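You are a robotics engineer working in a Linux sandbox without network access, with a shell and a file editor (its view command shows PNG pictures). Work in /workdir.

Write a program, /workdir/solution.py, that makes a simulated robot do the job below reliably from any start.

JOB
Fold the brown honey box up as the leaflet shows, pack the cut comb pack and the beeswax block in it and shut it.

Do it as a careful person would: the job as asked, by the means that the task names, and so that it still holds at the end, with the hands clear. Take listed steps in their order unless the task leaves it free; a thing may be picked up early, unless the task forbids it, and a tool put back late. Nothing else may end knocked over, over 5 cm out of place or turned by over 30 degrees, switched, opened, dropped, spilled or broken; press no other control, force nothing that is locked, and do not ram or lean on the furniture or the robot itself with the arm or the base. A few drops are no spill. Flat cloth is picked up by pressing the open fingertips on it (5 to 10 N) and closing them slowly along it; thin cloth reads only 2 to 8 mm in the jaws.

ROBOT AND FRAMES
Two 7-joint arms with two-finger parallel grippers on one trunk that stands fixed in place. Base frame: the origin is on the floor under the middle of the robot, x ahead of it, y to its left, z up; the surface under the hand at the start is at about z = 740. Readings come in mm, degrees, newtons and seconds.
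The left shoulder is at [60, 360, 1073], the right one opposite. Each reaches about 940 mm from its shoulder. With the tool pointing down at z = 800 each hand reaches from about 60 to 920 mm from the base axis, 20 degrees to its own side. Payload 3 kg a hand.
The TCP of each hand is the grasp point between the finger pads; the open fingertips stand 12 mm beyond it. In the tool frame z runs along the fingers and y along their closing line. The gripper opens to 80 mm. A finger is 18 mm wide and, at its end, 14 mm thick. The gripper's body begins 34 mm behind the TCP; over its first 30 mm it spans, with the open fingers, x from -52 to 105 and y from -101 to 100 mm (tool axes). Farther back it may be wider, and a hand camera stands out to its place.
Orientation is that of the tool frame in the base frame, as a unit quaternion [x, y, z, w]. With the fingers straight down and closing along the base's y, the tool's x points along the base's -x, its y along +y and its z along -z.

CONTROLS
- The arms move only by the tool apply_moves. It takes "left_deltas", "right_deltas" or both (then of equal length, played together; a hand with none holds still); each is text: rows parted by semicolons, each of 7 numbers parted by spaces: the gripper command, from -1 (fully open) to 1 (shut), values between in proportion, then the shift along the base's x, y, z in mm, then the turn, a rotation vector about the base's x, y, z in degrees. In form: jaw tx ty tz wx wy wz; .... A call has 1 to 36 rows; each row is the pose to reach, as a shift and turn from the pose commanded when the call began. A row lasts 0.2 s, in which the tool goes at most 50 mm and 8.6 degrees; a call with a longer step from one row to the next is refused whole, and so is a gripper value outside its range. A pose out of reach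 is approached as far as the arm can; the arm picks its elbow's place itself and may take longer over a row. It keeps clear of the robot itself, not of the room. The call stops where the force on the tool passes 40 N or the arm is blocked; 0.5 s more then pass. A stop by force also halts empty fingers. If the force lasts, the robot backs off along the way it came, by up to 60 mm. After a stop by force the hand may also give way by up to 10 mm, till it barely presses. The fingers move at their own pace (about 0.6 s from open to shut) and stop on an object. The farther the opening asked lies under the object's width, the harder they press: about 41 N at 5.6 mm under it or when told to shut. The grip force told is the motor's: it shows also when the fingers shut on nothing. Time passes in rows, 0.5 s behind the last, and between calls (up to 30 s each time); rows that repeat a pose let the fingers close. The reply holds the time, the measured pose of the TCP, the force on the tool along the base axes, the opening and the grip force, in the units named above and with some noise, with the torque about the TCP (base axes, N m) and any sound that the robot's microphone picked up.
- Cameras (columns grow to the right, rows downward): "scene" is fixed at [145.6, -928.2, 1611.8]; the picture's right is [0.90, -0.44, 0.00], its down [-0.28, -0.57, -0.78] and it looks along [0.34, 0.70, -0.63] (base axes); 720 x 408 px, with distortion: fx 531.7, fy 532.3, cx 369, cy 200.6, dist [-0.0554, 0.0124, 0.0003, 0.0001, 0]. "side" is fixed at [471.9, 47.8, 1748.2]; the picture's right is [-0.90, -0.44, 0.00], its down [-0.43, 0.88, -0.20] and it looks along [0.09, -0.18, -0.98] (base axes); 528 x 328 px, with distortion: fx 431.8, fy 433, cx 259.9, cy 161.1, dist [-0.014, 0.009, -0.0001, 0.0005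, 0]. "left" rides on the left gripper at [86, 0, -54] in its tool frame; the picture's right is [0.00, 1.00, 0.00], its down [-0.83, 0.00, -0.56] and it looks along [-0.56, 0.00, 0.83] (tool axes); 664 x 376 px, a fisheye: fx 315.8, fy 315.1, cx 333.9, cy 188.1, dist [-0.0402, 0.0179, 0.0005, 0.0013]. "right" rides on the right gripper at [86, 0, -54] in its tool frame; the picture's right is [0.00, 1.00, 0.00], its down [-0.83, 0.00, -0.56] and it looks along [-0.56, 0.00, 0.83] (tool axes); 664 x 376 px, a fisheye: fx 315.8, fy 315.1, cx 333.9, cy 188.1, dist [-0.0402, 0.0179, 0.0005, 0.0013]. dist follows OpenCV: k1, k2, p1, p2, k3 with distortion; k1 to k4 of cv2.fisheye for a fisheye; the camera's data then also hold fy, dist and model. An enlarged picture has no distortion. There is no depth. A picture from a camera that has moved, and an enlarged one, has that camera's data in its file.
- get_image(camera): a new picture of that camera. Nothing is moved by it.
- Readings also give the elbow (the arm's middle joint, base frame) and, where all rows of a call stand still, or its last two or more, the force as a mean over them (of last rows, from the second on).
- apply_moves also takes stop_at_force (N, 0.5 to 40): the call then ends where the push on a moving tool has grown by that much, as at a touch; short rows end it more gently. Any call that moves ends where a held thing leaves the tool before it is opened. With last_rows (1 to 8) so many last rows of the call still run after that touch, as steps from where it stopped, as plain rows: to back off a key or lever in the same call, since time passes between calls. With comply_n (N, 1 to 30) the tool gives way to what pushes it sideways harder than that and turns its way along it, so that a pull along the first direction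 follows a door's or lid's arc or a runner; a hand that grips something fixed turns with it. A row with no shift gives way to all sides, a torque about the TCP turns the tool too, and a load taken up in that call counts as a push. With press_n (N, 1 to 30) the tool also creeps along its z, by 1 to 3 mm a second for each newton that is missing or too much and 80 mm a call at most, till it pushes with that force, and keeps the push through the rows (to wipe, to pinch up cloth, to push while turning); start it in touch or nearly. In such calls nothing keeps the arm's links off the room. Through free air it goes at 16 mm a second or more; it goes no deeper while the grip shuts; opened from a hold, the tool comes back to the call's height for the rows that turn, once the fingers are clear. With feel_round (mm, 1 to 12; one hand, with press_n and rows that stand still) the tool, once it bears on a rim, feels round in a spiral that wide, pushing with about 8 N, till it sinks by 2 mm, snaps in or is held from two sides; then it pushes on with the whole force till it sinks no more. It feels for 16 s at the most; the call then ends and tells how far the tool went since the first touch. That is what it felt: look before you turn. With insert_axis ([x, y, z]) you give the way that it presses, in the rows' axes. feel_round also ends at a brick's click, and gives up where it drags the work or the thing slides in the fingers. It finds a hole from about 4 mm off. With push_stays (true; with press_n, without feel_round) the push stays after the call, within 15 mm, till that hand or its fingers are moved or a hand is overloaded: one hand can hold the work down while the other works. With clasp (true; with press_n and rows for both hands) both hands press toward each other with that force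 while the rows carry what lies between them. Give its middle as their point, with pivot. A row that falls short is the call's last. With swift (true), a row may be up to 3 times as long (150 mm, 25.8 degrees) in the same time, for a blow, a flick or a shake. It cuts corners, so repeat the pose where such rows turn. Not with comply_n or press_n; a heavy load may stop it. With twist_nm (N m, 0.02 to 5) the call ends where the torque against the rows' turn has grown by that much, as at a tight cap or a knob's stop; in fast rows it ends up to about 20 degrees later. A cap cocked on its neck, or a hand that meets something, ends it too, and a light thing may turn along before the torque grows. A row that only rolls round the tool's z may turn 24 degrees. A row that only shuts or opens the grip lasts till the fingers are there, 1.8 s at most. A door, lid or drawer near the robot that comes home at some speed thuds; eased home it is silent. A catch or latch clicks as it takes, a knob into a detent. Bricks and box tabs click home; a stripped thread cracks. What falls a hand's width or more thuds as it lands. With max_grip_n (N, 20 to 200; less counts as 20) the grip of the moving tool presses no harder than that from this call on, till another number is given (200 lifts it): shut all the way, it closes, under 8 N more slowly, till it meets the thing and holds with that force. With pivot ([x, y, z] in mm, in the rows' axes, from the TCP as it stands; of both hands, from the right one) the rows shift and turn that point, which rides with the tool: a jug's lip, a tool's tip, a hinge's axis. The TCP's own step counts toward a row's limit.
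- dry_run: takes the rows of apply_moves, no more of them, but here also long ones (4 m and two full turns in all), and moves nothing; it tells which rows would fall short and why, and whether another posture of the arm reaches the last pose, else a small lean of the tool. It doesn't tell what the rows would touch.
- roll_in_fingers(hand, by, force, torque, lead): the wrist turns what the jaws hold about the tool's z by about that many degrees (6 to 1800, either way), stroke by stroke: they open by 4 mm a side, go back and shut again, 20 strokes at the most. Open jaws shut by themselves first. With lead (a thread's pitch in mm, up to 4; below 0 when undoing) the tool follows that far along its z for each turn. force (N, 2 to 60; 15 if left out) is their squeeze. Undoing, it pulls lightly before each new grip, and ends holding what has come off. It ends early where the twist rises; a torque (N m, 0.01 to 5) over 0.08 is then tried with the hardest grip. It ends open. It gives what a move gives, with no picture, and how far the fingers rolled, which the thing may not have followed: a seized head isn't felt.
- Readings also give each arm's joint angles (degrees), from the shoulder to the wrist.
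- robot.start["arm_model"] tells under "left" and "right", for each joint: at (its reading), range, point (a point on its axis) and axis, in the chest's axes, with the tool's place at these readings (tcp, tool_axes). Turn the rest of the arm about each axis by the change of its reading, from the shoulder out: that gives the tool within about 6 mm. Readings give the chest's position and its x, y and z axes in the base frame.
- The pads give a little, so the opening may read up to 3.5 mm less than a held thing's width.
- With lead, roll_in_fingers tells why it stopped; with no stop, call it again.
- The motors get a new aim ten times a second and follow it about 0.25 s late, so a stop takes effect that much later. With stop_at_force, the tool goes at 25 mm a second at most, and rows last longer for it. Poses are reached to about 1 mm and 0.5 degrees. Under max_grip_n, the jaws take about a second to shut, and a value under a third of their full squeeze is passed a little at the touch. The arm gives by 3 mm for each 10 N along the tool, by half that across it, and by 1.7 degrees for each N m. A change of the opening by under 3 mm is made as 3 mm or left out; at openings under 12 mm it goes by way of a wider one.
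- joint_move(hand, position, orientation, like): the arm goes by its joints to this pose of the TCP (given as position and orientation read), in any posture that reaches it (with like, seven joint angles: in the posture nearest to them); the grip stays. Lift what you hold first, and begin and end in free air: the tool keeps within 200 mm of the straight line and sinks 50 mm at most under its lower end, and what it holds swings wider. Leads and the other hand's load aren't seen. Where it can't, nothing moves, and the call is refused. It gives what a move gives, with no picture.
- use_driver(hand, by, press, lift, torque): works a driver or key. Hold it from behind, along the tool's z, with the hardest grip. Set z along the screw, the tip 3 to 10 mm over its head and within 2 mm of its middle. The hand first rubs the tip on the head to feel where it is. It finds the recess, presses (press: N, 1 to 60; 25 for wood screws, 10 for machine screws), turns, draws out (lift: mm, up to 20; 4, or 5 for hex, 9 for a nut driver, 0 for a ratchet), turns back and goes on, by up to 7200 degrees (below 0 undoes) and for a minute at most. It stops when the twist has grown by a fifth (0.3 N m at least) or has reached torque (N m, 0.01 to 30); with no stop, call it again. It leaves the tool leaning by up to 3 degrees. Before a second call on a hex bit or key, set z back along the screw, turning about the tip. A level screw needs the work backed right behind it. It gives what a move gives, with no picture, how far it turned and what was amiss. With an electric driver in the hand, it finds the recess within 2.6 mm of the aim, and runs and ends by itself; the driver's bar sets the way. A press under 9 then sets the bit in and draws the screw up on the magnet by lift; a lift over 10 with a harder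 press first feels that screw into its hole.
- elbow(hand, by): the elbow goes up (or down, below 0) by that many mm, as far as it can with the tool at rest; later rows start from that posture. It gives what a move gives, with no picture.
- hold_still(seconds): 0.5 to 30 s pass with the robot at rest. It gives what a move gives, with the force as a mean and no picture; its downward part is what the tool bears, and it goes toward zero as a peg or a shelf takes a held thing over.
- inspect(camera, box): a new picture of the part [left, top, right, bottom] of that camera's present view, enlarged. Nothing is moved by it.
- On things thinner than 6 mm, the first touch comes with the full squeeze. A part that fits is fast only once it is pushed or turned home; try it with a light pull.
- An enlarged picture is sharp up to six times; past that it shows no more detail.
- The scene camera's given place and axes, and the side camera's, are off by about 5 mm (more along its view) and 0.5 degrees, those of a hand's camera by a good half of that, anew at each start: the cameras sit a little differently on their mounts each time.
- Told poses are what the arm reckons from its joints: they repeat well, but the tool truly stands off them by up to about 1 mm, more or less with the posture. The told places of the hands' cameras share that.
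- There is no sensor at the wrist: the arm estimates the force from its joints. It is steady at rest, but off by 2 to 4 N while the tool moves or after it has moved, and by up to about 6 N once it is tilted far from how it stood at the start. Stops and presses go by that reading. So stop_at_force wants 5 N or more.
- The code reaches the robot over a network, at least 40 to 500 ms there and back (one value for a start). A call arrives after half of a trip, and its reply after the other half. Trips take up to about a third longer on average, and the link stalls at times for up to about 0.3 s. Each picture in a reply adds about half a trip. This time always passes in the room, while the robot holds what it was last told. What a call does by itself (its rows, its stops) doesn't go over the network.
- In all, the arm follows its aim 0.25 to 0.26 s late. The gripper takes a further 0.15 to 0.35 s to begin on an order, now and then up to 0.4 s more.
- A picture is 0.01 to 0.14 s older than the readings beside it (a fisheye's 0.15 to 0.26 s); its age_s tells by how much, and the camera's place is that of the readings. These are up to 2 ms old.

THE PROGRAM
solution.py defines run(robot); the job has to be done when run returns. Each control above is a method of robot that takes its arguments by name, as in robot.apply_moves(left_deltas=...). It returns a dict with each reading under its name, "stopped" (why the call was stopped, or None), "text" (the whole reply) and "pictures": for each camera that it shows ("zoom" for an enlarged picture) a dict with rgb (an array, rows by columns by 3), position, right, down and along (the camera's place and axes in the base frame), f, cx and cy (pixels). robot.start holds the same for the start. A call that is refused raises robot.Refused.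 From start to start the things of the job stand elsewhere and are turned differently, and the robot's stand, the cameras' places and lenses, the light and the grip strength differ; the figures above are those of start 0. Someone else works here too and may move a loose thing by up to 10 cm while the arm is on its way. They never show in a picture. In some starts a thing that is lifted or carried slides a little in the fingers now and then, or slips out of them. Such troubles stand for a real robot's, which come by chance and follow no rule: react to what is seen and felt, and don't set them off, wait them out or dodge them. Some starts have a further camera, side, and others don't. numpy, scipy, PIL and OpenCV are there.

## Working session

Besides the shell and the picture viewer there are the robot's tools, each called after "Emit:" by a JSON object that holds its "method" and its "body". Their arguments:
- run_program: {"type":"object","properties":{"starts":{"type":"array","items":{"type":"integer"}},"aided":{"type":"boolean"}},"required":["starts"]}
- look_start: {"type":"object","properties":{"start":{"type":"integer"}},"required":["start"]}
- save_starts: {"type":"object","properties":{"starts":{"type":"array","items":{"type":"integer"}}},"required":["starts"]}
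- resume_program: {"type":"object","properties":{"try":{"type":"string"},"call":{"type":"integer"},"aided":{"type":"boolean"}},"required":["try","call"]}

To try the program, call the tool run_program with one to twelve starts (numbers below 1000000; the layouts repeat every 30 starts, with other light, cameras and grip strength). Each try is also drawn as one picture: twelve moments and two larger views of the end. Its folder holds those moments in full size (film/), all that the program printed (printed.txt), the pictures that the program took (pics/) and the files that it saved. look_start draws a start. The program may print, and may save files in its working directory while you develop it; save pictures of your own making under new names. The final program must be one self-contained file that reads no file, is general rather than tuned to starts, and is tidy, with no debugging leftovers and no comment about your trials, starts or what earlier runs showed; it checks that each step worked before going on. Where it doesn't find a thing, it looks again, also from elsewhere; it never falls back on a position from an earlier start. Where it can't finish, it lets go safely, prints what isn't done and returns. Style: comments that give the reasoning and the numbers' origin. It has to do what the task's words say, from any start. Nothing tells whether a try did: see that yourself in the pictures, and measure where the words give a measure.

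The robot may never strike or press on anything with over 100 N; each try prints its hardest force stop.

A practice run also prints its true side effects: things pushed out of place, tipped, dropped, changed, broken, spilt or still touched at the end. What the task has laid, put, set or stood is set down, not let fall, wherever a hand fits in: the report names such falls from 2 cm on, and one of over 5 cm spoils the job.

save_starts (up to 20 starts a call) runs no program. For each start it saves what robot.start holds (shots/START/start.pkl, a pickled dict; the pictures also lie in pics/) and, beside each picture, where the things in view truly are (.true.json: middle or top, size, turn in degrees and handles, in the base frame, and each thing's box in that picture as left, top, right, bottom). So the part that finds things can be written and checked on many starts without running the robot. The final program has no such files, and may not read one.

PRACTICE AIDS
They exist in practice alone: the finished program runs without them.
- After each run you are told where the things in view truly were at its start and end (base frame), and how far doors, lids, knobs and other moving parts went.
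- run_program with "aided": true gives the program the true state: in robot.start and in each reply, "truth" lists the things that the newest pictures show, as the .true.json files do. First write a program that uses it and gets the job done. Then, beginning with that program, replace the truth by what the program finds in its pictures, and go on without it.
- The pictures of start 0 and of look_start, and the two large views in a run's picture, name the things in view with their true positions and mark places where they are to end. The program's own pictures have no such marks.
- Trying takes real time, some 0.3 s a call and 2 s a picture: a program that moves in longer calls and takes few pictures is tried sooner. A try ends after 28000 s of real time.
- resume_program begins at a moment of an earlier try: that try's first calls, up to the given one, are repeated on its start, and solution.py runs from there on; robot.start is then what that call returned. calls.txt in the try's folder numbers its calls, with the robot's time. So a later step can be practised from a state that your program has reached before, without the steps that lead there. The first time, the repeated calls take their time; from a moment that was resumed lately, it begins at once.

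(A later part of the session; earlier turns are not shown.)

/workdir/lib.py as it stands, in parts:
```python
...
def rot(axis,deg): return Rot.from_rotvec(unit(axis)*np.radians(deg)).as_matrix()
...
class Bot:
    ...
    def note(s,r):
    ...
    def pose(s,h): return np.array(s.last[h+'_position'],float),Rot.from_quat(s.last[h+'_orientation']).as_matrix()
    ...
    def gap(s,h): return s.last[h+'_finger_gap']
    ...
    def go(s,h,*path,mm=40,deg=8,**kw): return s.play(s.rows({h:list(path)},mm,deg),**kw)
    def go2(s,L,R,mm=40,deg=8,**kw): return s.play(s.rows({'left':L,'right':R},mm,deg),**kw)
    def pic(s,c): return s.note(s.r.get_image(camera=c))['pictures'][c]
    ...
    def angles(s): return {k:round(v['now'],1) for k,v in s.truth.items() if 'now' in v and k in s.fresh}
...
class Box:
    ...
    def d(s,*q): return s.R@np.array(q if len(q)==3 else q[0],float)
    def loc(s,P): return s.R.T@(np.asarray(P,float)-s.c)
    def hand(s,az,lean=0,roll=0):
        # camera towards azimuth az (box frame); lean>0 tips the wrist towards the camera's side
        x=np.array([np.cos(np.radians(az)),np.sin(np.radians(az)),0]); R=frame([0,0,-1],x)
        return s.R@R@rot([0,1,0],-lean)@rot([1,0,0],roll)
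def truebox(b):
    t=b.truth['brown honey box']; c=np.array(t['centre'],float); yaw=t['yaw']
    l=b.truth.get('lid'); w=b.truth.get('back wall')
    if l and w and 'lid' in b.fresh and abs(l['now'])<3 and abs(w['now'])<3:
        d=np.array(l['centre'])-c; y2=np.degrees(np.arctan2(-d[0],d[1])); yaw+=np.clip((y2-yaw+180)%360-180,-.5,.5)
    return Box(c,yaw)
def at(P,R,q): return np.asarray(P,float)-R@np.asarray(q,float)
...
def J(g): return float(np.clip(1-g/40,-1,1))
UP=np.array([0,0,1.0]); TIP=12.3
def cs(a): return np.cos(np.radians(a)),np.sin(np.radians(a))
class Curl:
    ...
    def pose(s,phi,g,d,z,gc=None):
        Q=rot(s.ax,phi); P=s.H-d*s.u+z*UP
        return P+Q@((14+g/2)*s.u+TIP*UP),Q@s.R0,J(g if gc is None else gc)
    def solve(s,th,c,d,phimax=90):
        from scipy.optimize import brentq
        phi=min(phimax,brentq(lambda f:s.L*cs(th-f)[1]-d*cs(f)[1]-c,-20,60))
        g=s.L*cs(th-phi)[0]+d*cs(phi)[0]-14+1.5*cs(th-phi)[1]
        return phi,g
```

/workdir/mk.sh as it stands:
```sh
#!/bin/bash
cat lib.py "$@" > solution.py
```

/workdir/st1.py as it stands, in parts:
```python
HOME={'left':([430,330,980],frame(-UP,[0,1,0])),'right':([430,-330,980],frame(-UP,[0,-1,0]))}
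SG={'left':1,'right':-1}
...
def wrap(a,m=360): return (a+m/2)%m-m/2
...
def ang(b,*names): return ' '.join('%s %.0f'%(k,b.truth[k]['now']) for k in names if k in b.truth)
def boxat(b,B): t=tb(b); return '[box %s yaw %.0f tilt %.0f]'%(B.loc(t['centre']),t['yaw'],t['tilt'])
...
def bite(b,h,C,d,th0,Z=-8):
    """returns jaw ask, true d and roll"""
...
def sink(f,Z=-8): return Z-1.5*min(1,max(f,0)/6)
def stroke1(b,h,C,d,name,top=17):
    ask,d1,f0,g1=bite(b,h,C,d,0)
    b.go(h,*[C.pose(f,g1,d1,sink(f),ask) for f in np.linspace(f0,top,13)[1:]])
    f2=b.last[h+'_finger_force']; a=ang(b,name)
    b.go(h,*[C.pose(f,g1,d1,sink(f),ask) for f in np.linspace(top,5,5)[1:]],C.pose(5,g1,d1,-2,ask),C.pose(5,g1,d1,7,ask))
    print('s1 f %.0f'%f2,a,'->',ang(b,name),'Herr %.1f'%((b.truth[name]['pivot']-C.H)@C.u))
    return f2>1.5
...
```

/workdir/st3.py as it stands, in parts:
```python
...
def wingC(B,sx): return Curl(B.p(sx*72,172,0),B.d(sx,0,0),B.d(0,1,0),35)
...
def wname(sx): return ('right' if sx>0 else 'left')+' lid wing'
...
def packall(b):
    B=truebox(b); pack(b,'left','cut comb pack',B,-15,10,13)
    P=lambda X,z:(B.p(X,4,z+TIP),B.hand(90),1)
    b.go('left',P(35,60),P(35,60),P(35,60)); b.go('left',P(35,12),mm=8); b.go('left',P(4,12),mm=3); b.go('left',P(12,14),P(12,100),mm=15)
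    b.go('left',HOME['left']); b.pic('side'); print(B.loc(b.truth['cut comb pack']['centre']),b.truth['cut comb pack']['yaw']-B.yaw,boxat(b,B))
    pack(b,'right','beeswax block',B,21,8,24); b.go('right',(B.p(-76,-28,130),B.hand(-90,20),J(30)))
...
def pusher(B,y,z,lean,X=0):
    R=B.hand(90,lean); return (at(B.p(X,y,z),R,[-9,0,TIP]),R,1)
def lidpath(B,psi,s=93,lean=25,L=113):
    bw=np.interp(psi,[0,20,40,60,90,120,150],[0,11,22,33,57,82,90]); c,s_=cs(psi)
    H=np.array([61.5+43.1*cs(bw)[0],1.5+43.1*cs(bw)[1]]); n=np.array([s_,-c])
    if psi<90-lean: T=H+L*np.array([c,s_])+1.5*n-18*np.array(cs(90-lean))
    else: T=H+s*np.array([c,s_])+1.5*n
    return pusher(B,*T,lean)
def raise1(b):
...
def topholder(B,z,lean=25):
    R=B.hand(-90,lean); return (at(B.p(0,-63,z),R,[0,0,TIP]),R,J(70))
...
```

View /workdir/view/a.png

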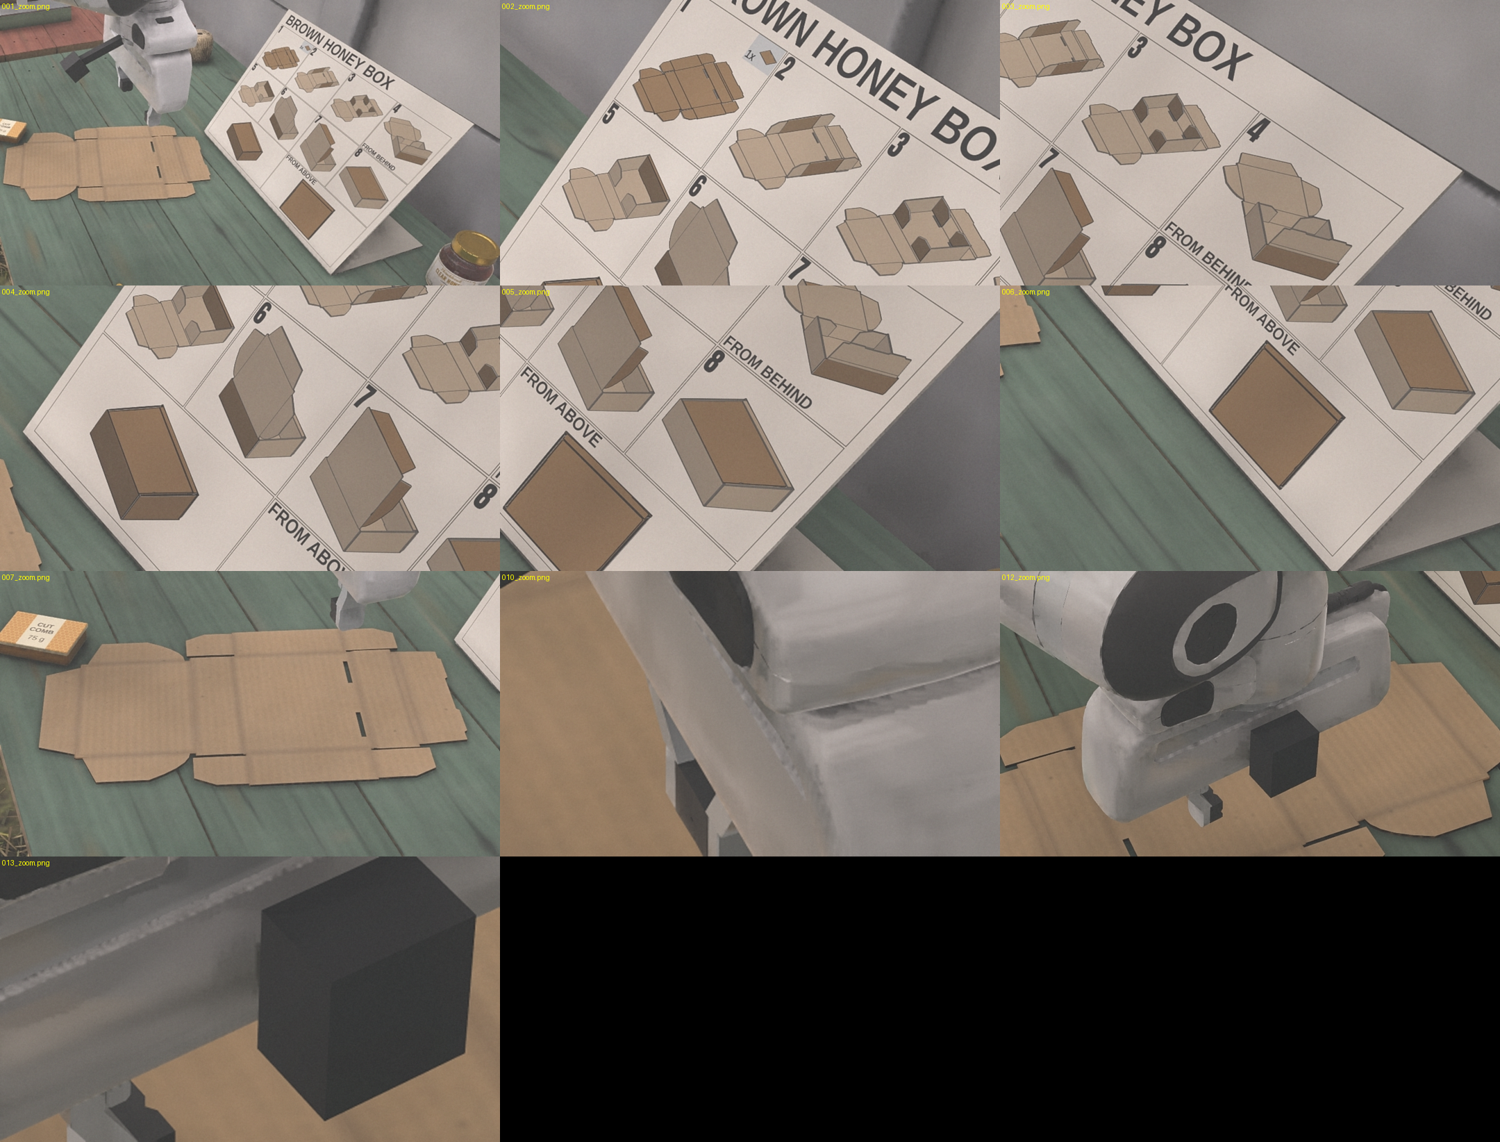

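```bash
cd /workdir
grep -n " 476.9" runs/031_start5/calls.txt
cat > exp/e20.py <<'EOF'
def overpath(C,d,th0,th1,c0,phi=27):
    W=[]; r=d*cs(phi)[1]
    for t in np.linspace(th0,th1,int((th1-th0)/3)+2)[1:]:
        c,s_=cs(t)
        if t<100: f,g=C.solve(t,c0,d,phi)
        elif t<=90+phi: f,g=phi,C.L*cs(t-phi)[0]+d*cs(phi)[0]-14+1.5*cs(t-phi)[1]
        else:
            x,z=d+r*c+1.5*s_,r*s_-1.5*c-1.5; f,g=np.degrees(np.arctan2(z,x)),np.hypot(x,z)-14
        W.append((t,f,g))
    return W
def back(b,h,C,W,d,rest):
    b.go(h,*[C.pose(max(f,20),g,d,-5) for t,f,g in W[::-2] if t>rest-12]); p,R=b.cmd[h]; b.go(h,(p+12*UP,R),mm=3); b.go(h,(p+45*UP+12*C.u,R,-1),(p+80*UP+15*C.u,C.R0))
def refold(b,C,name,th1,d=46,hold=4,phi=25):
    h='left'; W=overpath(C,d,80,th1,5,phi)
    b.go(h,C.pose(0,70,d,70),C.pose(20,62,d,20),C.pose(20,62,d,6)); b.go(h,C.pose(20,62,d,-5),mm=1.5)
    b.go(h,*[C.pose(f,g,d,-6,g-1.5) for t,f,g in W]); a=ang(b,wname(1),wname(-1)); b.note(b.r.hold_still(seconds=hold))
    back(b,h,C,W,d,90)
    print('refold',a,'->',ang(b,wname(1),wname(-1)))
def fold2(b,mk,name,th1,hold,d=48):
    h='left'; b.go(h,mk(truebox(b)).pose(0,70,28,70))
    for k in range(3):
        if stroke1(b,h,mk(truebox(b)),28,name,top=19): break
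    C=mk(truebox(b)); th0=b.truth[name]['now']
    ask,d1,f0,g1=bite(b,h,C,d,th0); W=overpath(C,d1,th0,th1,C.L*cs(th0)[1]-1)
    b.go(h,*[C.pose(f,g,d1,sink(f)+np.interp(t,[30,60],[0,2.5]),min(ask,g-np.interp(t,[40,90],[5.5,1.5]))) for t,f,g in W])
    a=ang(b,name); b.note(b.r.hold_still(seconds=hold)); back(b,h,C,W,d1,0.6*th1)
    print('fold',a,'->',ang(b,name))
def funnel(B,y,dz,lean=28):
    R=B.hand(-90,lean); return (at(B.p(0,y,45+(y+63)*np.tan(np.radians(lean))+dz),R,[-9,0,TIP]),R,J(70))
def close(b):
    B=truebox(b)
    b.go('right',funnel(B,-51,35),funnel(B,-51,5)); b.go('right',funnel(B,-51,-3.5),mm=1.3)
    L=lambda psi:lidpath(B,psi,np.interp(psi,[65,110,150],[93,70,50]),np.interp(psi,[120,150],[25,35]))
    b.go('left',*[L(psi) for psi in (40,60,75,90,105,120,130,140,150)],mm=4)
    for psi in (155,158,161,164,167,170,173):
        r=b.go('left',L(psi),mm=2)
        if r['stopped']: break
    p,R=b.cmd['right']; b.go('right',(p+4*UP+B.d(0,-3,0),R),(p+12*UP+B.d(0,-25,0),R),mm=2)
    for psi in (176,179,182,185): b.go('left',L(psi),mm=2)
    b.note(b.r.hold_still(seconds=10)); print(b.angles()); p,R=b.cmd['left']; b.go('left',(p+10*UP,R),mm=2); b.go('left',(p+60*UP+B.d(0,40,0),R),mm=5); b.note(b.r.hold_still(seconds=5)); print(b.angles())
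    b.go('right',topholder(B,80,30),mm=5)
def run(robot):
    b=Bot(robot); b.pic('side')
    for sx,th in ((1,156),(-1,150)): refold(b,wingC(truebox(b),sx),wname(sx),th)
    B=truebox(b); b.go('left',(B.p(0,190,130),B.hand(180))); fold2(b,flapC,'lid flap',122,3)
    b.go('left',HOME['left']); b.pic('side')
    packall(b); b.pic('side'); raise1(b); close(b)
    b.go2([HOME['left']],[HOME['right']]); b.pic('side'); print(b.angles())
EOF
./mk.sh st1.py st2.py st3.py exp/e20.py
```

```text
212:212 476.9 s apply_moves
```

Emit:
{"method": "resume_program", "body": {"try": "031_start5", "call": 212, "aided": true}}

```text
start 5: the program ran to its end; ended at 726 s after 93 calls; force stops 7, the hardest at 47 N; side effects: none; picture: runs/035_start5/film.png
truly, at the start (base frame, mm): brown honey box middle [481.0, -61.0, 741.0], turned -90.0 degrees; cut comb pack middle [527.0, 220.0, 750.0], turned -14.0 degrees; brown honey box inside top [483.0, -61.0, 743.0], turned -90.0 degrees; beeswax block middle [529.0, -324.0, 748.0], turned 92.0 degrees; brown honey box left lid wing middle [645.0, 28.0, 741.0], turned to 0.0 degrees (shut 90.0, open 0.0); brown honey box left back ear middle [563.0, 38.0, 741.0], turned to 0.0 degrees (shut 90.0, open 0.0); brown honey box left side middle [481.0, 37.0, 741.0], turned to 0.0 degrees (shut 90.0, open 0.0); brown honey box right back ear middle [565.0, -158.0, 741.0], turned to 0.0 degrees (shut 90.0, open 0.0); brown honey box lid middle [643.0, -60.0, 741.0], turned to -0.0 degrees (shut 90.0, open 0.0); brown honey box back wall middle [565.0, -60.0, 741.0], turned to -0.0 degrees (shut 90.0, open 0.0); brown honey box right side middle [482.0, -159.0, 741.0], turned to 0.0 degrees (shut 90.0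, open 0.0); brown honey box lid flap middle [716.0, -59.0, 741.0], turned to 0.0 degrees (shut 90.0, open 0.0); brown honey box right lid wing middle [646.0, -148.0, 741.0], turned to 0.0 degrees (shut 90.0, open 0.0); leaflet middle [885.0, -42.0, 873.0], turned -87.0 degrees; brown honey box left front ear middle [395.0, 36.0, 741.0], turned to -0.0 degrees (shut 90.0, open 0.0); brown honey box right front ear middle [397.0, -160.0, 741.0], turned to -0.0 degrees (shut 90.0, open 0.0)
truly, at the end (base frame, mm): brown honey box middle [472.0, -168.0, 741.0], turned 2.0 degrees; cut comb pack middle [436.0, -176.0, 753.0], turned -86.0 degrees; brown honey box inside top [472.0, -166.0, 743.0], turned 2.0 degrees; beeswax block middle [494.0, -172.0, 751.0], turned 85.0 degrees; brown honey box wall top middle [474.0, -227.0, 785.0], turned to 77.7 degrees (shut 90.0, open 0.0); brown honey box front wall middle [474.0, -230.0, 763.0], turned to 89.5 degrees (shut 90.0, open 0.0); brown honey box inner wall middle [474.0, -223.0, 765.0], turned to 101.1 degrees (shut 90.0, open 0.0); brown honey box left side middle [396.0, -171.0, 763.0], turned to 91.7 degrees (shut 90.0, open 0.0); brown honey box right side middle [547.0, -165.0, 763.0], turned to 91.7 degrees (shut 90.0, open 0.0); brown honey box left back ear middle [418.0, -111.0, 762.0], turned to 86.8 degrees (shut 90.0, open 0.0); brown honey box left lid wing middle [396.0, -59.0, 819.0], turned to 92.9 degrees (shut 90.0, open 0.0); brown honey box lid flap middle [466.0, -27.0, 876.0], turned to 51.1 degrees (shut 90.0, open 0.0); brown honey box right back ear middle [521.0, -107.0, 762.0], turned to 86.8 degrees (shut 90.0, open 0.0); brown honey box lid middle [467.0, -43.0, 810.0], turned to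 42.1 degrees (shut 90.0, open 0.0); brown honey box back wall middle [469.0, -87.0, 750.0], turned to 23.2 degrees (shut 90.0, open 0.0); brown honey box right lid wing middle [538.0, -54.0, 819.0], turned to 94.0 degrees (shut 90.0, open 0.0)
truly, parts that move: brown honey box left lid wing turns from 90 (shut) to 0 (open) degrees: 0 at the start, 0 to 157.7 on the way, 92.9 at the end; brown honey box left back ear turns from 90 (shut) to 0 (open) degrees: 0 at the start, 0 to 116.6 on the way, 86.8 at the end; brown honey box left side turns from 90 (shut) to 0 (open) degrees: 0 at the start, 0 to 91.8 on the way, 91.7 at the end; brown honey box right back ear turns from 90 (shut) to 0 (open) degrees: 0 at the start, 0 to 118.7 on the way, 86.8 at the end; brown honey box lid turns from 90 (shut) to 0 (open) degrees: -0 at the start, -0.1 to 76.9 on the way, 42.1 at the end; brown honey box back wall turns from 90 (shut) to 0 (open) degrees: -0 at the start, -1.6 to 45.7 on the way, 23.2 at the end; brown honey box right side turns from 90 (shut) to 0 (open) degrees: 0 at the start, 0 to 91.8 on the way, 91.7 at the end; brown honey box lid flap turns from 90 (shut) to 0 (open) degrees: 0 at the start, 0 to 75.1 on the way, 51.1 at the end
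refold right lid wing 160 left lid wing 82 -> right lid wing 94 left lid wing 82
refold right lid wing 92 left lid wing 158 -> right lid wing 92 left lid wing 93
bite f 11 dg -3.9 k0 s1 f 6 lid flap 30 -> lid flap 11 Herr -2.3
bite f 11 dg -4.6 k0   STOP row 30 (left hand):
fold lid flap 75 -> lid flap 51
cut comb pack 55.5 [-15.8   4.8  13. ] -89.84465560477341 [box [0. 0. 1.] yaw 3 tilt 0]
[-37.9   3.9  13. ] -88.84465560477341 [box [0. 0. 1.] yaw 3 tilt 0]
beeswax block 47.5 [21.2  4.  11. ] 90.15534439522659 [box [0. 0. 1.] yaw 3 tilt 0]
back wall 9 lid 16 lid flap 51
  STOP row 21 (left hand):
  STOP row 11 (left hand):
  STOP row 13 (left hand):
  STOP row 15 (left hand):
{'left lid wing': 93.0, 'lid': 60.5, 'left back ear': 87.3, 'back wall': 31.4, 'right lid wing': 94.0, 'right back ear': 87.3, 'left side': 91.7, 'left front ear': 89.6, 'wall top': 77.7, 'inner wall': 101.1, 'front wall': 89.5, 'right side': 91.8}
{'left lid wing': 92.9, 'lid': 42.4, 'left back ear': 86.8, 'lid flap': 51.1, 'right lid wing': 94.0, 'right back ear': 86.8, 'left side': 91.7, 'left front ear': 89.6, 'wall top': 77.7, 'inner wall': 101.1, 'front wall': 89.5, 'right side': 91.7}
{'left lid wing': 92.9, 'lid': 42.1, 'left back ear': 86.8, 'lid flap': 51.1, 'back wall': 23.2, 'right back ear': 86.8, 'left side': 91.7, 'left front ear': 89.6, 'wall top': 77.7, 'inner wall': 101.1, 'front wall': 89.5, 'right side': 91.7}
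```

```bash
cd /workdir; tail -24 runs/035_start5/log.txt | cut -c1-190
```

```text
 641.2 raise1:345 box 465 -81 749 y2.9 t7 R(-75.4 -29.8 30.2)(-78.2 -29.8 30.1) g2.8 f22.0 F(-0 2 6) e3 
 644.2 raise1:346 box 465 -81 749 y2.9 t7 L(-0.1 218.8 12.6)(-0.1 218.8 12.6) g0.0 f15.9 F(0 3 1) e2 lf=75 bw=-2
 646.4 raise1:347 box 465 -82 741 y3.0 t0 L(0.5 214.2 25.9)(0.5 214.2 25.9) g0.0 f16.9 F(-0 2 0) e1 R(-74.9 -26.5 25.8)(-77.7 -26.4 25.8) g2.8 f21.8 F(-6 -8 18) e7 l=9 lf=61 bw=9
 648.0 raise1:348 box 466 -82 741 y3.0 t0 L(-0.9 206.0 47.2)(-0.9 206.0 47.2) g0.0 f16.7 F(1 4 -0) e2 l=14 lf=52 bw=14
 649.6 raise1:348 box 466 -82 741 y3.0 t0 L(-1.1 192.9 66.9)(-1.1 192.9 66.9) g0.0 f16.4 F(1 2 -1) e2 l=22 lf=51 bw=17
 651.3 raise1:348 box 466 -82 741 y2.0 t0 L(-3.9 177.0 85.8)(-3.9 177.0 85.8) g0.0 f16.8 F(1 1 0) e1 l=29 lbe=82 bw=21
 652.9 raise1:348 box 466 -82 741 y2.0 t0 L(-3.7 158.4 100.1)(-3.7 158.4 100.1) g0.0 f16.5 F(-1 2 0) e2 l=37 bw=24
 659.6 raise1:350 box 466 -82 741 y2.0 t0 L(-4.2 212.1 29.8)(-4.2 212.1 29.8) g0.0 f16.7 F(0 -1 1) e2 l=16 bw=9
 660.9 raise1:351 box 466 -82 741 y2.0 t0 R(-61.7 -25.7 25.8)(-91.2 -26.2 25.7) g29.5 f0.1 F(-1 -0 6) e4 
 662.8 raise1:351 box 466 -82 741 y2.0 t0 R(-62.3 -46.2 78.4)(-92.0 -46.8 78.5) g29.7 f0.0 F(-1 1 -3) e0 
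 664.0 close:409 box 466 -82 741 y2.0 t0 R(34.7 -58.0 52.2)(-35.0 -58.5 52.1) g69.7 f0.1 F(-1 1 -0) e1 
 666.0 close:409 box 466 -82 741 y2.0 t0 R(34.7 -58.7 46.8)(-35.1 -59.2 46.8) g69.8 f0.2 F(-3 1 9) e3 
 673.9 close:411 box 466 -82 743 y2.0 t1 L(-0.4 113.7 111.0)(-0.4 113.7 111.0) g0.0 f16.7 F(1 2 1) e2 l=55 bw=30 rbe=82 ls=89 fw=90
 678.7 close:411 box 469 -90 741 y1.0 t0 L(0.1 58.1 108.6)(0.1 58.1 108.6) g0.0 f0.0 F(2 1 5) e49 llw=94 l=77 lbe=106 bw=42 rlw=94 wt=80 iw=99 STOP stopped in row 21 (left hand): the force o
 681.5 close:413 box 468 -91 741 y2.0 t0 L(4.0 52.9 105.8)(4.0 52.9 105.8) g0.0 f0.3 F(1 2 5) e49 llw=100 l=76 bw=46 rlw=100 rbe=119 ls=92 wt=79 iw=100 rs=92 STOP stopped in row 11 (left han
 685.2 close:415 box 468 -91 741 y2.0 t0 R(36.3 -80.6 59.5)(-33.4 -80.4 59.5) g69.7 f0.1 F(-2 1 -1) e2 llw=101 lbe=117 rlw=101 rbe=118
 688.4 close:416 box 470 -104 741 y2.0 t0 L(4.1 58.6 101.3)(4.2 58.6 101.3) g0.1 f0.1 F(1 1 5) e60 lbe=101 bw=44 rlw=100 rbe=102 wt=78 iw=101 STOP stopped in row 13 (left hand): the force on
 692.0 close:416 box 471 -119 741 y2.0 t0 L(4.7 68.6 90.5)(4.7 68.6 90.5) g0.0 f0.3 F(1 -1 3) e51 llw=96 lbe=90 bw=41 rlw=97 rbe=91 STOP stopped in row 15 (left hand): the force on the tool 
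 698.0 close:416 box 472 -168 741 y2.0 t0 L(-3.4 106.6 39.5)(-3.4 106.6 39.5) g0.0 f0.1 F(0 1 2) e2 llw=93 l=61 lbe=87 bw=31 rlw=94 rbe=87
 699.0 close:416 box 472 -168 741 y2.0 t0 L(-3.4 106.7 36.8)(-3.4 106.7 36.8) g0.0 f0.1 F(1 0 2) e2 l=60
 711.3 close:417 box 472 -168 741 y2.0 t0 L(-3.2 107.1 46.5)(-3.2 107.1 46.5) g0.0 f0.1 F(1 -1 0) e2 l=58 bw=33
 714.5 close:417 box 472 -168 741 y2.0 t0 L(-3.4 147.0 96.6)(-3.4 147.0 96.6) g0.0 f0.0 F(1 -1 0) e2 l=42
 722.2 close:418 box 472 -168 741 y2.0 t0 R(31.6 23.2 79.9)(-38.1 23.3 80.1) g69.7 f0.0 F(-0 0 -3) e0 bw=24
 725.6 run:425 box 472 -168 741 y2.0 t0 L(-23.6 499.9 226.9)(-23.6 499.9 226.9) g0.0 f0.0 F(0 0 1) e1 R(-12.7 -162.4 227.2)(-82.3 -159.7 227.0) g69.7 f0.0 F(-2 -0 -1) e1 bw=23
```

```bash
cd /workdir; grep -n -B8 -A6 "fold2.*STOP" runs/035_start5/log.txt | cut -c1-200 | head -40; grep -h -A3 "STOP" runs/035_start5/printed.txt | head -5
```

```text
21- 541.0 stroke1:172 box 464 -52 742 y2.8 t0 L(2.2 208.1 4.7)(2.1 248.2 17.7) g42.1 f6.1 F(-5 7 25) e9 lf=30
22- 542.8 stroke1:174 box 464 -54 742 y2.8 t0 L(1.5 213.4 8.6)(1.4 252.4 12.1) g39.2 f0.2 F(0 -1 -0) e1 lf=11
23- 544.3 bite:161 box 464 -54 742 y2.8 t0 L(1.0 179.7 21.8)(1.1 255.9 21.4) g76.2 f0.1 F(-0 -0 0) e1 
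24- 545.2 bite:161 box 464 -54 742 y2.8 t0 L(0.9 179.7 6.7)(1.0 255.9 6.3) g76.2 f0.1 F(-1 -2 1) e1 
25- 547.0 bite:161 box 464 -54 742 y2.8 t0 L(1.0 179.5 2.9)(1.2 255.3 1.9) g75.8 f0.0 F(-1 0 9) e3 
26- 548.2 bite:163 box 464 -57 742 y2.8 t0 L(1.4 189.0 2.8)(1.6 252.1 2.0) g63.1 f3.3 F(-1 1 10) e3 lf=12
27- 549.9 bite:165 box 464 -57 742 y2.5 t0 L(0.3 188.8 2.3)(0.0 252.0 0.4) g63.2 f3.4 F(-8 4 29) e10 lf=10
28- 555.5 bite:165 box 464 -57 742 y2.5 t0 L(0.6 188.7 2.3)(0.3 251.7 0.4) g63.0 f10.7 F(-8 4 29) e10 
29: 572.5 fold2:402 box 466 -73 742 y2.8 t0 L(0.7 201.5 9.3)(0.9 232.6 25.6) g35.1 f0.0 F(-2 2 6) e13 lf=75 wt=81 STOP stopped in row 30 (left hand): the force on the tool passed its limit at 41 N (t
30- 579.2 back:389 box 466 -79 742 y2.8 t0 L(0.9 209.0 6.2)(0.9 256.4 24.5) g50.8 f0.2 F(-1 1 20) e6 lf=51
31- 580.6 back:389 box 465 -79 742 y2.8 t0 L(-0.3 209.7 10.0)(-0.3 258.8 30.0) g53.0 f0.1 F(1 -2 -0) e2 
32- 582.0 back:389 box 465 -79 742 y2.8 t0 L(0.5 205.3 87.2)(0.9 285.3 87.2) g80.0 f0.0 F(-0 -1 0) e2 
33- 585.1 run:423 box 465 -79 742 y2.8 t0 L(-55.4 411.8 226.0)(24.5 407.6 226.8) g80.0 f0.0 F(0 -1 -0) e2 
34- 587.1 pack:321 box 465 -79 742 y2.8 t0 L(-59.3 531.4 68.4)(20.6 527.4 68.8) g80.0 f0.1 F(-1 -2 1) e2 
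35- 588.9 pack:321 box 465 -79 742 y2.8 t0 L(-58.6 531.2 8.1)(21.3 527.3 8.7) g80.0 f0.0 F(-0 -0 1) e2 
bite f 11 dg -4.6 k0   STOP row 30 (left hand):
fold lid flap 75 -> lid flap 51
cut comb pack 55.5 [-15.8   4.8  13. ] -89.84465560477341 [box [0. 0. 1.] yaw 3 tilt 0]
[-37.9   3.9  13. ] -88.84465560477341 [box [0. 0. 1.] yaw 3 tilt 0]
--
```

```bash
cd /workdir
sed -n 12,20p runs/035_start5/log.txt | cut -c1-120; grep -n " 52[0-9]\.[0-9] s" runs/035_start5/calls.txt
```

```text
 520.6 back:389 box 464 -49 742 y2.8 t0 L(-110.0 173.3 89.0)(-30.0 173.5 89.4) g80.0 f0.1 F(-0 -1 -0) e1 
 523.6 run:422 box 464 -49 742 y2.8 t0 L(1.3 150.1 118.0)(1.0 230.1 117.8) g80.0 f0.0 F(1 -1 -0) e1 
 525.2 fold2:397 box 464 -49 742 y2.8 t0 L(0.7 203.9 70.0)(0.7 273.9 69.8) g70.0 f0.1 F(-1 -1 1) e1 
 526.7 bite:161 box 464 -49 742 y2.8 t0 L(1.1 200.2 69.1)(1.0 256.2 67.9) g56.0 f0.0 F(0 -1 0) e1 
 527.8 bite:161 box 464 -49 742 y2.8 t0 L(0.4 199.3 6.4)(0.4 255.3 5.2) g56.0 f0.1 F(0 -1 1) e0 
 529.6 bite:161 box 464 -49 742 y2.8 t0 L(1.1 199.5 2.8)(1.2 255.0 1.2) g55.5 f0.1 F(-2 1 10) e3 
 530.6 bite:163 box 464 -52 742 y2.8 t0 L(1.6 208.3 2.8)(1.6 252.5 1.3) g44.2 f5.5 F(-0 1 9) e3 lf=2 rbe=81
 532.3 bite:165 box 464 -52 742 y2.8 t0 L(1.7 208.3 2.5)(1.6 252.5 0.7) g44.2 f5.9 F(-5 3 31) e11 lf=1
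 537.9 bite:165 box 464 -52 742 y2.8 t0 L(1.8 208.3 2.5)(1.7 252.3 0.7) g44.1 f10.8 F(-5 2 31) e11 iw=98
227:227 520.6 s apply_moves
228:228 523.6 s apply_moves
229:229 525.2 s apply_moves
230:230 526.7 s apply_moves
231:231 527.8 s apply_moves
232:232 529.6 s apply_moves
```

```bash
cd /workdir; python3 - <<'EOF'
s=open('exp/e20.py').read()
s=s[:s.index('def run(robot)')].replace("W=overpath(C,d1,th0,th1,C.L*cs(th0)[1]-1)","W=overpath(C,d1,th0,th1,C.L*cs(th0)[1]-1,30)").replace("def fold2(b,mk,name,th1,hold,d=48)","def fold2(b,mk,name,th1,hold,d=52)")
s+='''
def lidframe(B,bw,l):
    o=B.p(0,61.5+43.1*cs(bw)[0],1.5+43.1*cs(bw)[1]); return o,rot(B.d(1,0,0),bw+l)
def handle(B,bw,l,h=17,s=62,lean=28):
    o,Q=lidframe(B,bw,l); R=Q@B.hand(90,lean); return at(o+Q@B.d(72,s,h),R,[0,0,TIP]),R
def edgehold(B,z,lean=40,X=0):
    R=B.hand(-90,lean); return (at(B.p(X,-58,z),R,[9,0,TIP]),R,J(70))
def backwall(b):
    B=truebox(b)
    b.go2([(*handle(B,0,0,70),J(30))],[edgehold(B,90)]); b.go2([handle(B,0,0)],[edgehold(B,50)],mm=8); b.go('right',edgehold(B,40.5),mm=1.3)
    b.go('left',(*handle(B,0,0),1),max_grip_n=40)
    for a in (15,30,45,60,75,88): b.go('left',*[handle(B,x,np.interp(x,[0,50,88],[0,0,-10])) for x in np.linspace(a-12,a,5)],deg=3)
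    b.note(b.r.hold_still(seconds=1)); print('up',ang(b,'back wall','lid',wname(1)))
    b.go('left',*[handle(B,x,np.interp(x,[0,50,88],[0,0,-10])) for x in np.linspace(88,45,12)],deg=4)
    b.go('left',(*handle(B,45,0),J(25)),max_grip_n=200); b.go('left',handle(B,45,0,70),mm=8); print('rest',ang(b,'back wall','lid',wname(1)),boxat(b,B))
    b.go('right',edgehold(B,90),mm=8); b.go2([HOME['left']],[HOME['right']])
def pack(b,h,name,B,X,depth,zt,lean=0):
    t=b.truth[name]; c=np.array(t['centre'],float); out=90*SG[h]
    az=out+wrap(t['yaw']-out,180); R=Box(c,0).hand(az,lean); z=740+t['size'][2]-depth; w=t['size'][1]
    p=at(np.r_[c[:2],z],R,[0,0,TIP]); b.go(h,(p+60*UP,R,-1)); b.go(h,(p,R),mm=10); b.go(h,(p,R,1),max_grip_n=20); g=b.gap(h)
    R2=B.hand(out,lean); q=at(B.p(X,4,zt),R2,[0,0,TIP])
    via=[(np.r_[B.p(-190,120,0)[:2],p[2]+62],R2),(np.r_[B.p(-170,-10,0)[:2],p[2]+62],R2)] if h=='left' else []
    b.go(h,(p+62*UP,R),*via,(np.r_[q[:2],p[2]+62],R2),mm=25); b.go(h,(q+5*UP,R2),mm=6); b.go(h,(q,R2),mm=1.5); b.go(h,(q,R2,J(g+4)),max_grip_n=200); b.go(h,(q+45*UP,R2),mm=6)
    print(name,g,B.loc(b.truth[name]['centre']),b.truth[name]['yaw']-B.yaw,boxat(b,B))
def packall(b):
    B=truebox(b); pack(b,'left','cut comb pack',B,-15,9,14,-18)
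    b.go('left',(b.cmd['left'][0]+B.d(-170,-20,60),b.cmd['left'][1]),(B.p(-150,300,200),B.hand(90)),HOME['left'])
    P=lambda X,z:(B.p(X,0,z+TIP),B.hand(-90),1)
    b.go('right',P(35,70),P(35,60),P(35,60)); b.go('right',P(35,12),mm=8); b.go('right',P(4,12),mm=3); b.go('right',P(12,14),P(12,100),mm=15)
    b.pic('side'); print(B.loc(b.truth['cut comb pack']['centre']),b.truth['cut comb pack']['yaw']-B.yaw,boxat(b,B))
    pack(b,'right','beeswax block',B,21,8,24)
def close(b):
    B=truebox(b)
    b.go2([(*pusher(B,290,150,25)[:2],1)],[funnel(B,-51,35)]); b.go('right',funnel(B,-51,5)); b.go('right',funnel(B,-51,-3.5),mm=1.3)
    def L(psi,s,lean=25):
        bw=min(90,psi*0.9); c,s_=cs(psi); H=np.array([61.5+43.1*cs(bw)[0],1.5+43.1*cs(bw)[1]])
        return pusher(B,*(H+s*np.array([c,s_])+1.5*np.array([s_,-c])),lean)
    b.go('left',pusher(B,240,80,25),mm=15)
    for psi in (45,60,75,90,105,120,135,150): b.go('left',L(psi,np.interp(psi,[45,75,110,150],[90,80,70,50]),np.interp(psi,[45,100,150],[35,28,35])),mm=4)
    for psi in (155,158,161,164,167,170,173):
        r=b.go('left',L(psi,50,35),mm=2)
        if r['stopped']: return
    p,R=b.cmd['right']; b.go('right',(p+4*UP+B.d(0,-3,0),R),(p+12*UP+B.d(0,-25,0),R),mm=2)
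    for psi in (176,179,182,185): b.go('left',L(psi,50,35),mm=2)
    b.note(b.r.hold_still(seconds=10)); print(b.angles()); p,R=b.cmd['left']; b.go('left',(p+10*UP,R),mm=2); b.go('left',(p+60*UP+B.d(0,40,0),R),mm=5); b.note(b.r.hold_still(seconds=5)); print(b.angles())
    b.go('right',topholder(B,80,30),mm=5)
def run(robot):
    b=Bot(robot); b.pic('side')
    fold2(b,flapC,'lid flap',124,3)
    b.go('left',(truebox(b).p(40,190,130),truebox(b).hand(90))); backwall(b); b.pic('side')
    packall(b); b.pic('side'); close(b)
    b.go2([HOME['left']],[HOME['right']]); b.pic('side'); print(b.angles())
'''
open('exp/e21.py','w').write(s)
EOF
./mk.sh st1.py st2.py st3.py exp/e21.py
```

```text
(no output)
```

Emit:
{"method": "resume_program", "body": {"try": "035_start5", "call": 228, "aided": true}}

```text
start 5: the program ran to its end; ended at 735 s after 95 calls; force stops 1, the hardest at 40 N; side effects: none; picture: runs/036_start5/film.png
truly, at the start (base frame, mm): brown honey box middle [481.0, -61.0, 741.0], turned -90.0 degrees; cut comb pack middle [527.0, 220.0, 750.0], turned -14.0 degrees; brown honey box inside top [483.0, -61.0, 743.0], turned -90.0 degrees; beeswax block middle [529.0, -324.0, 748.0], turned 92.0 degrees; brown honey box left lid wing middle [645.0, 28.0, 741.0], turned to 0.0 degrees (shut 90.0, open 0.0); brown honey box left back ear middle [563.0, 38.0, 741.0], turned to 0.0 degrees (shut 90.0, open 0.0); brown honey box left side middle [481.0, 37.0, 741.0], turned to 0.0 degrees (shut 90.0, open 0.0); brown honey box right back ear middle [565.0, -158.0, 741.0], turned to 0.0 degrees (shut 90.0, open 0.0); brown honey box lid middle [643.0, -60.0, 741.0], turned to -0.0 degrees (shut 90.0, open 0.0); brown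 honey box back wall middle [565.0, -60.0, 741.0], turned to -0.0 degrees (shut 90.0, open 0.0); brown honey box right side middle [482.0, -159.0, 741.0], turned to 0.0 degrees (shut 90.0, open 0.0); brown honey box lid flap middle [716.0, -59.0, 741.0], turned to 0.0 degrees (shut 90.0, open 0.0); brown honey box right lid wing middle [646.0, -148.0, 741.0], turned to 0.0 degrees (shut 90.0, open 0.0); leaflet middle [885.0, -42.0, 873.0], turned -87.0 degrees; brown honey box left front ear middle [395.0, 36.0, 741.0], turned to -0.0 degrees (shut 90.0, open 0.0); brown honey box right front ear middle [397.0, -160.0, 741.0], turned to -0.0 degrees (shut 90.0, open 0.0)
truly, at the end (base frame, mm): brown honey box middle [476.0, -42.0, 741.0], turned -5.0 degrees; cut comb pack middle [439.0, -35.0, 753.0], turned -95.0 degrees; brown honey box inside top [476.0, -40.0, 743.0], turned -5.0 degrees; beeswax block middle [497.0, -39.0, 751.0], turned 85.0 degrees; brown honey box lid flap middle [495.0, 170.0, 798.0], turned to 73.1 degrees (shut 90.0, open 0.0); brown honey box left lid wing middle [419.0, 121.0, 782.0], turned to 93.0 degrees (shut 90.0, open 0.0); brown honey box wall top middle [470.0, -100.0, 785.0], turned to 81.0 degrees (shut 90.0, open 0.0); brown honey box lid middle [490.0, 116.0, 766.0], turned to 3.1 degrees (shut 90.0, open 0.0); brown honey box front wall middle [470.0, -103.0, 763.0], turned to 89.4 degrees (shut 90.0, open 0.0); brown honey box inner wall middle [471.0, -96.0, 764.0], turned to 97.9 degrees (shut 90.0, open 0.0); brown honey box right lid wing middle [561.0, 108.0, 782.0], turned to 90.5 degrees (shut 90.0, open 0.0); brown honey box left side middle [399.0, -35.0, 763.0], turned to 88.7 degrees (shut 90.0, open 0.0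); brown honey box left back ear middle [429.0, 25.0, 763.0], turned to 81.3 degrees (shut 90.0, open 0.0); brown honey box right side middle [552.0, -49.0, 763.0], turned to 88.7 degrees (shut 90.0, open 0.0); brown honey box back wall middle [483.0, 41.0, 746.0], turned to 12.5 degrees (shut 90.0, open 0.0); brown honey box right back ear middle [534.0, 15.0, 763.0], turned to 81.8 degrees (shut 90.0, open 0.0)
truly, parts that move: brown honey box left lid wing turns from 90 (shut) to 0 (open) degrees: 0 at the start, 0 to 157.7 on the way, 93 at the end; brown honey box left back ear turns from 90 (shut) to 0 (open) degrees: 0 at the start, 0 to 86 on the way, 81.3 at the end; brown honey box left side turns from 90 (shut) to 0 (open) degrees: 0 at the start, 0 to 88.7 on the way, 88.7 at the end; brown honey box right back ear turns from 90 (shut) to 0 (open) degrees: 0 at the start, 0 to 86 on the way, 81.8 at the end; brown honey box lid turns from 90 (shut) to 0 (open) degrees: -0 at the start, -1.6 to 10.1 on the way, 3.1 at the end; brown honey box back wall turns from 90 (shut) to 0 (open) degrees: -0 at the start, -0.3 to 53 on the way, 12.5 at the end; brown honey box right side turns from 90 (shut) to 0 (open) degrees: 0 at the start, 0 to 88.7 on the way, 88.7 at the end; brown honey box lid flap turns from 90 (shut) to 0 (open) degrees: 0 at the start, 0 to 129.4 on the way, 73.1 at the end
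bite f 10 dg -4.8 k0 s1 f 6 lid flap 29 -> lid flap 11 Herr -2.8
bite f 11 dg -4.2 k0 fold lid flap 129 -> lid flap 73
up back wall 53 lid 6 right lid wing 90
rest back wall 17 lid -1 right lid wing 91 [box [ 0.4  9.  16. ] yaw 3 tilt 13]
cut comb pack 55.5 [-13.8   4.7  13. ] -89.0 [box [0. 0. 1.] yaw 3 tilt 0]
[-36.8   4.9  13. ] -90.0 [box [0. 0. 1.] yaw 3 tilt 0]
beeswax block 47.5 [21.3  4.9 11. ] 90.0 [box [0. 0. 1.] yaw 3 tilt 0]
  STOP row 6 (left hand): 
{'lid': 3.1, 'right lid wing': 90.5, 'lid flap': 73.1, 'left lid wing': 93.0, 'back wall': 12.5, 'right back ear': 81.8, 'left back ear': 81.3, 'left side': 88.7, 'wall top': 81.0, 'front wall': 89.4}
{'lid': 3.1, 'right lid wing': 90.5, 'lid flap': 73.1, 'left lid wing': 93.0, 'back wall': 12.5, 'right back ear': 81.8, 'left back ear': 81.3, 'left side': 88.7, 'wall top': 81.0, 'front wall': 89.4}
{'lid': 3.1, 'right lid wing': 90.5, 'lid flap': 73.1, 'left lid wing': 93.0, 'back wall': 12.5, 'right back ear': 81.8, 'left back ear': 81.3, 'right side': 88.7, 'left side': 88.7, 'wall top': 81.0, 'inner wall': 97.9, 'front wall': 89.4}
```

```bash
cd /workdir; grep -E "backwall|close|STOP|click" runs/036_start5/log.txt | cut -c1-190
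```

```text
 580.8 backwall:428 box 463 -58 742 y2.5 t0 L(57.3 167.0 71.5)(87.3 166.9 71.6) g30.0 f0.0 F(0 -1 1) e0 R(33.9 -51.7 96.3)(-36.4 -51.9 96.1) g70.3 f0.0 F(-1 1 -2) e2 
 582.9 backwall:428 box 463 -58 742 y2.5 t0 L(56.9 167.7 18.8)(86.9 167.5 18.9) g30.0 f0.0 F(0 -1 1) e1 R(34.0 -52.0 56.0)(-36.3 -52.2 55.8) g70.3 f0.0 F(-1 2 -2) e2 
 585.2 backwall:428 box 463 -58 741 y2.5 t0 R(34.2 -51.6 51.7)(-36.3 -51.9 51.7) g70.5 f0.2 F(-5 0 12) e6 
 587.4 backwall:429 box 463 -58 741 y2.5 t0 L(70.7 167.7 19.2)(73.5 167.7 19.2) g2.8 f21.8 F(-1 2 4) e1 rlw=90 fw=90
 589.0 backwall:430 box 464 -58 743 y2.0 t2 L(69.0 161.0 44.9)(71.8 161.0 44.9) g2.8 f22.6 F(0 4 -0) e2 l=6 bw=7
 590.6 backwall:430 box 464 -58 743 y3.0 t2 L(71.4 145.7 68.0)(74.2 145.7 68.0) g2.8 f22.4 F(2 4 0) e2 l=10 bw=19 fw=91
 592.3 backwall:430 box 464 -58 742 y2.0 t1 L(69.1 126.3 87.2)(71.9 126.4 87.3) g2.8 f21.6 F(2 4 0) e2 bw=36 rbe=83 lbe=83
 593.9 backwall:430 box 464 -58 742 y3.0 t1 L(71.0 103.5 100.1)(73.8 103.5 100.1) g2.8 f22.2 F(1 3 0) e2 l=6 bw=52 rbe=86 lbe=86
 594.8 backwall:430 box 464 -58 742 y3.0 t0 L(71.0 102.6 100.2)(73.8 102.6 100.2) g2.8 f21.9 F(1 3 0) e26 bw=53
 595.8 backwall:430 box 464 -58 742 y3.0 t0 L(71.2 102.5 100.3)(74.0 102.5 100.3) g2.8 f22.4 F(1 2 -0) e47 
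 600.5 backwall:432 box 463 -48 754 y3.0 t12 L(70.4 152.6 81.7)(73.2 152.6 81.7) g2.8 f21.8 F(-1 -7 1) e44 l=1 bw=9 rbe=82 lbe=82 fw=89
 602.1 backwall:433 box 463 -49 755 y3.0 t13 L(59.1 153.8 81.8)(83.9 153.7 82.1) g24.8 f0.2 F(0 -1 2) e44 l=-1 rlw=91 bw=15
 604.2 backwall:433 box 463 -49 756 y3.0 t13 L(60.1 117.8 119.1)(84.9 117.5 119.2) g24.8 f0.2 F(-0 -1 0) e46 bw=17
 606.2 backwall:434 box 463 -47 741 y3.0 t0 R(32.9 -62.8 96.6)(-37.4 -62.3 96.5) g70.3 f0.1 F(-2 -1 -4) e2 l=-2 bw=18 lbe=81
 609.6 backwall:434 box 463 -47 741 y3.0 t0 L(-25.9 420.1 222.6)(-1.2 418.8 222.7) g24.8 f0.0 F(1 -1 -0) e46 R(-13.1 -283.1 227.7)(-83.3 -279.4 227.7) g70.3 f0.1 F(-1 0 -3) e1 
 663.8 close:452 box 463 -47 741 y3.0 t0 L(-147.1 160.6 79.9)(-147.1 160.6 79.9) g0.0 f15.5 F(-1 -1 0) e211 R(34.9 -57.4 83.2)(-35.6 -57.6 82.8) g70.5 f0.0 F(-2 3 -1) e2 
 664.6 close:452 box 463 -47 741 y3.0 t0 R(35.2 -58.4 52.1)(-35.3 -58.4 52.0) g70.5 f0.0 F(-2 0 -0) e1 
 666.7 close:452 box 463 -47 741 y3.0 t0 R(34.6 -58.9 46.8)(-35.9 -59.0 46.7) g70.5 f0.1 F(-3 1 9) e3 
 668.8 close:456 box 463 -49 741 y4.3 t0 L(-144.5 118.7 13.0)(-144.5 118.7 13.0) g0.0 f0.1 F(0 -1 1) e209 l=1 llw=94 bw=1 STOP stopped in row 6 (left hand): the force on the tool passed its 
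 676.6 close:457 box 475 -42 741 y-6.0 t0 L(-62.3 144.7 73.1)(-62.3 144.7 73.1) g0.0 f0.0 F(-0 -1 1) e1 l=3 llw=93 bw=13
 678.9 close:457 box 475 -42 741 y-6.0 t0 L(-37.7 158.8 87.0)(-37.7 158.8 87.0) g0.0 f0.1 F(0 -2 1) e1 bw=12
 681.3 close:457 box 475 -42 741 y-6.0 t0 L(-33.2 131.0 104.2)(-33.2 131.0 104.2) g0.0 f0.0 F(0 -0 0) e1 
 683.7 close:457 box 476 -42 741 y-5.0 t0 L(-28.3 101.0 113.7)(-28.3 101.0 113.7) g0.0 f0.0 F(0 -0 -0) e1 
 686.0 close:457 box 476 -42 741 y-5.0 t0 L(-23.5 71.4 115.2)(-23.5 71.4 115.2) g0.0 f0.1 F(1 -1 2) e1 
 688.2 close:457 box 476 -42 741 y-5.0 t0 L(-19.9 46.2 109.6)(-19.9 46.2 109.6) g0.0 f0.0 F(0 -0 1) e1 
 689.9 close:457 box 476 -42 741 y-5.0 t0 L(-18.4 31.9 96.8)(-18.4 31.9 96.8) g0.0 f0.0 F(1 1 1) e1 
 691.5 close:457 box 476 -42 741 y-5.0 t0 L(-16.4 23.0 81.6)(-16.4 23.0 81.6) g0.0 f0.0 F(-0 1 0) e0 
 693.1 close:457 box 476 -42 741 y-5.0 t0 L(-16.8 20.1 65.7)(-16.8 20.1 65.7) g0.0 f0.1 F(1 -1 2) e1 
 694.4 close:459 box 476 -42 741 y-5.0 t0 L(-16.4 17.9 61.9)(-16.4 17.9 61.9) g0.0 f0.1 F(1 -1 2) e1 
 695.4 close:459 box 476 -42 741 y-5.0 t0 L(-16.1 18.0 59.7)(-16.1 18.0 59.7) g0.0 f0.1 F(0 -1 2) e1 
 696.4 close:459 box 476 -42 741 y-5.0 t0 L(-15.8 16.3 57.3)(-15.8 16.3 57.3) g0.0 f0.0 F(1 -1 1) e1 
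 697.5 close:459 box 476 -42 741 y-5.0 t0 L(-15.6 15.4 54.8)(-15.6 15.4 54.8) g0.0 f0.1 F(0 0 1) e1 
 698.5 close:459 box 476 -42 741 y-5.0 t0 L(-15.5 14.5 52.6)(-15.5 14.5 52.6) g0.0 f0.1 F(1 -0 2) e1 
 699.6 close:459 box 476 -42 741 y-5.0 t0 L(-15.2 14.3 49.5)(-15.2 14.3 49.5) g0.0 f0.1 F(1 -2 2) e1 
 700.6 close:459 box 476 -42 741 y-5.0 t0 L(-15.4 13.6 47.1)(-15.4 13.6 47.1) g0.0 f0.1 F(1 -1 2) e1 rlw=90
 704.2 close:461 box 476 -42 741 y-5.0 t0 R(35.5 -86.4 58.5)(-34.1 -97.3 58.6) g70.5 f0.0 F(-2 1 -2) e1 
 705.3 close:462 box 476 -42 741 y-5.0 t0 L(-15.6 13.6 44.4)(-15.6 13.6 44.4) g0.0 f0.0 F(1 -1 1) e1 
 706.3 close:462 box 476 -42 741 y-5.0 t0 L(-15.5 13.3 42.0)(-15.5 13.3 42.0) g0.0 f0.1 F(1 -0 2) e1 
 707.4 close:462 box 476 -42 741 y-5.0 t0 L(-15.4 13.2 38.8)(-15.4 13.2 38.8) g0.0 f0.0 F(1 -0 2) e1 
 708.4 close:462 box 476 -42 741 y-5.0 t0 L(-16.0 13.1 36.5)(-16.0 13.1 36.5) g0.0 f0.0 F(1 -0 2) e1 
 720.7 close:463 box 476 -42 741 y-5.0 t0 L(-15.3 12.8 46.6)(-15.3 12.8 46.6) g0.0 f0.1 F(1 -2 -0) e0 
 723.9 close:463 box 476 -42 741 y-5.0 t0 L(-21.1 52.2 96.6)(-21.1 52.2 96.6) g0.0 f0.1 F(1 -2 -0) e0 
 731.6 close:464 box 476 -42 741 y-5.0 t0 R(31.2 -63.7 79.4)(-38.6 -73.8 79.5) g70.5 f0.1 F(-1 -1 -2) e1 
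```

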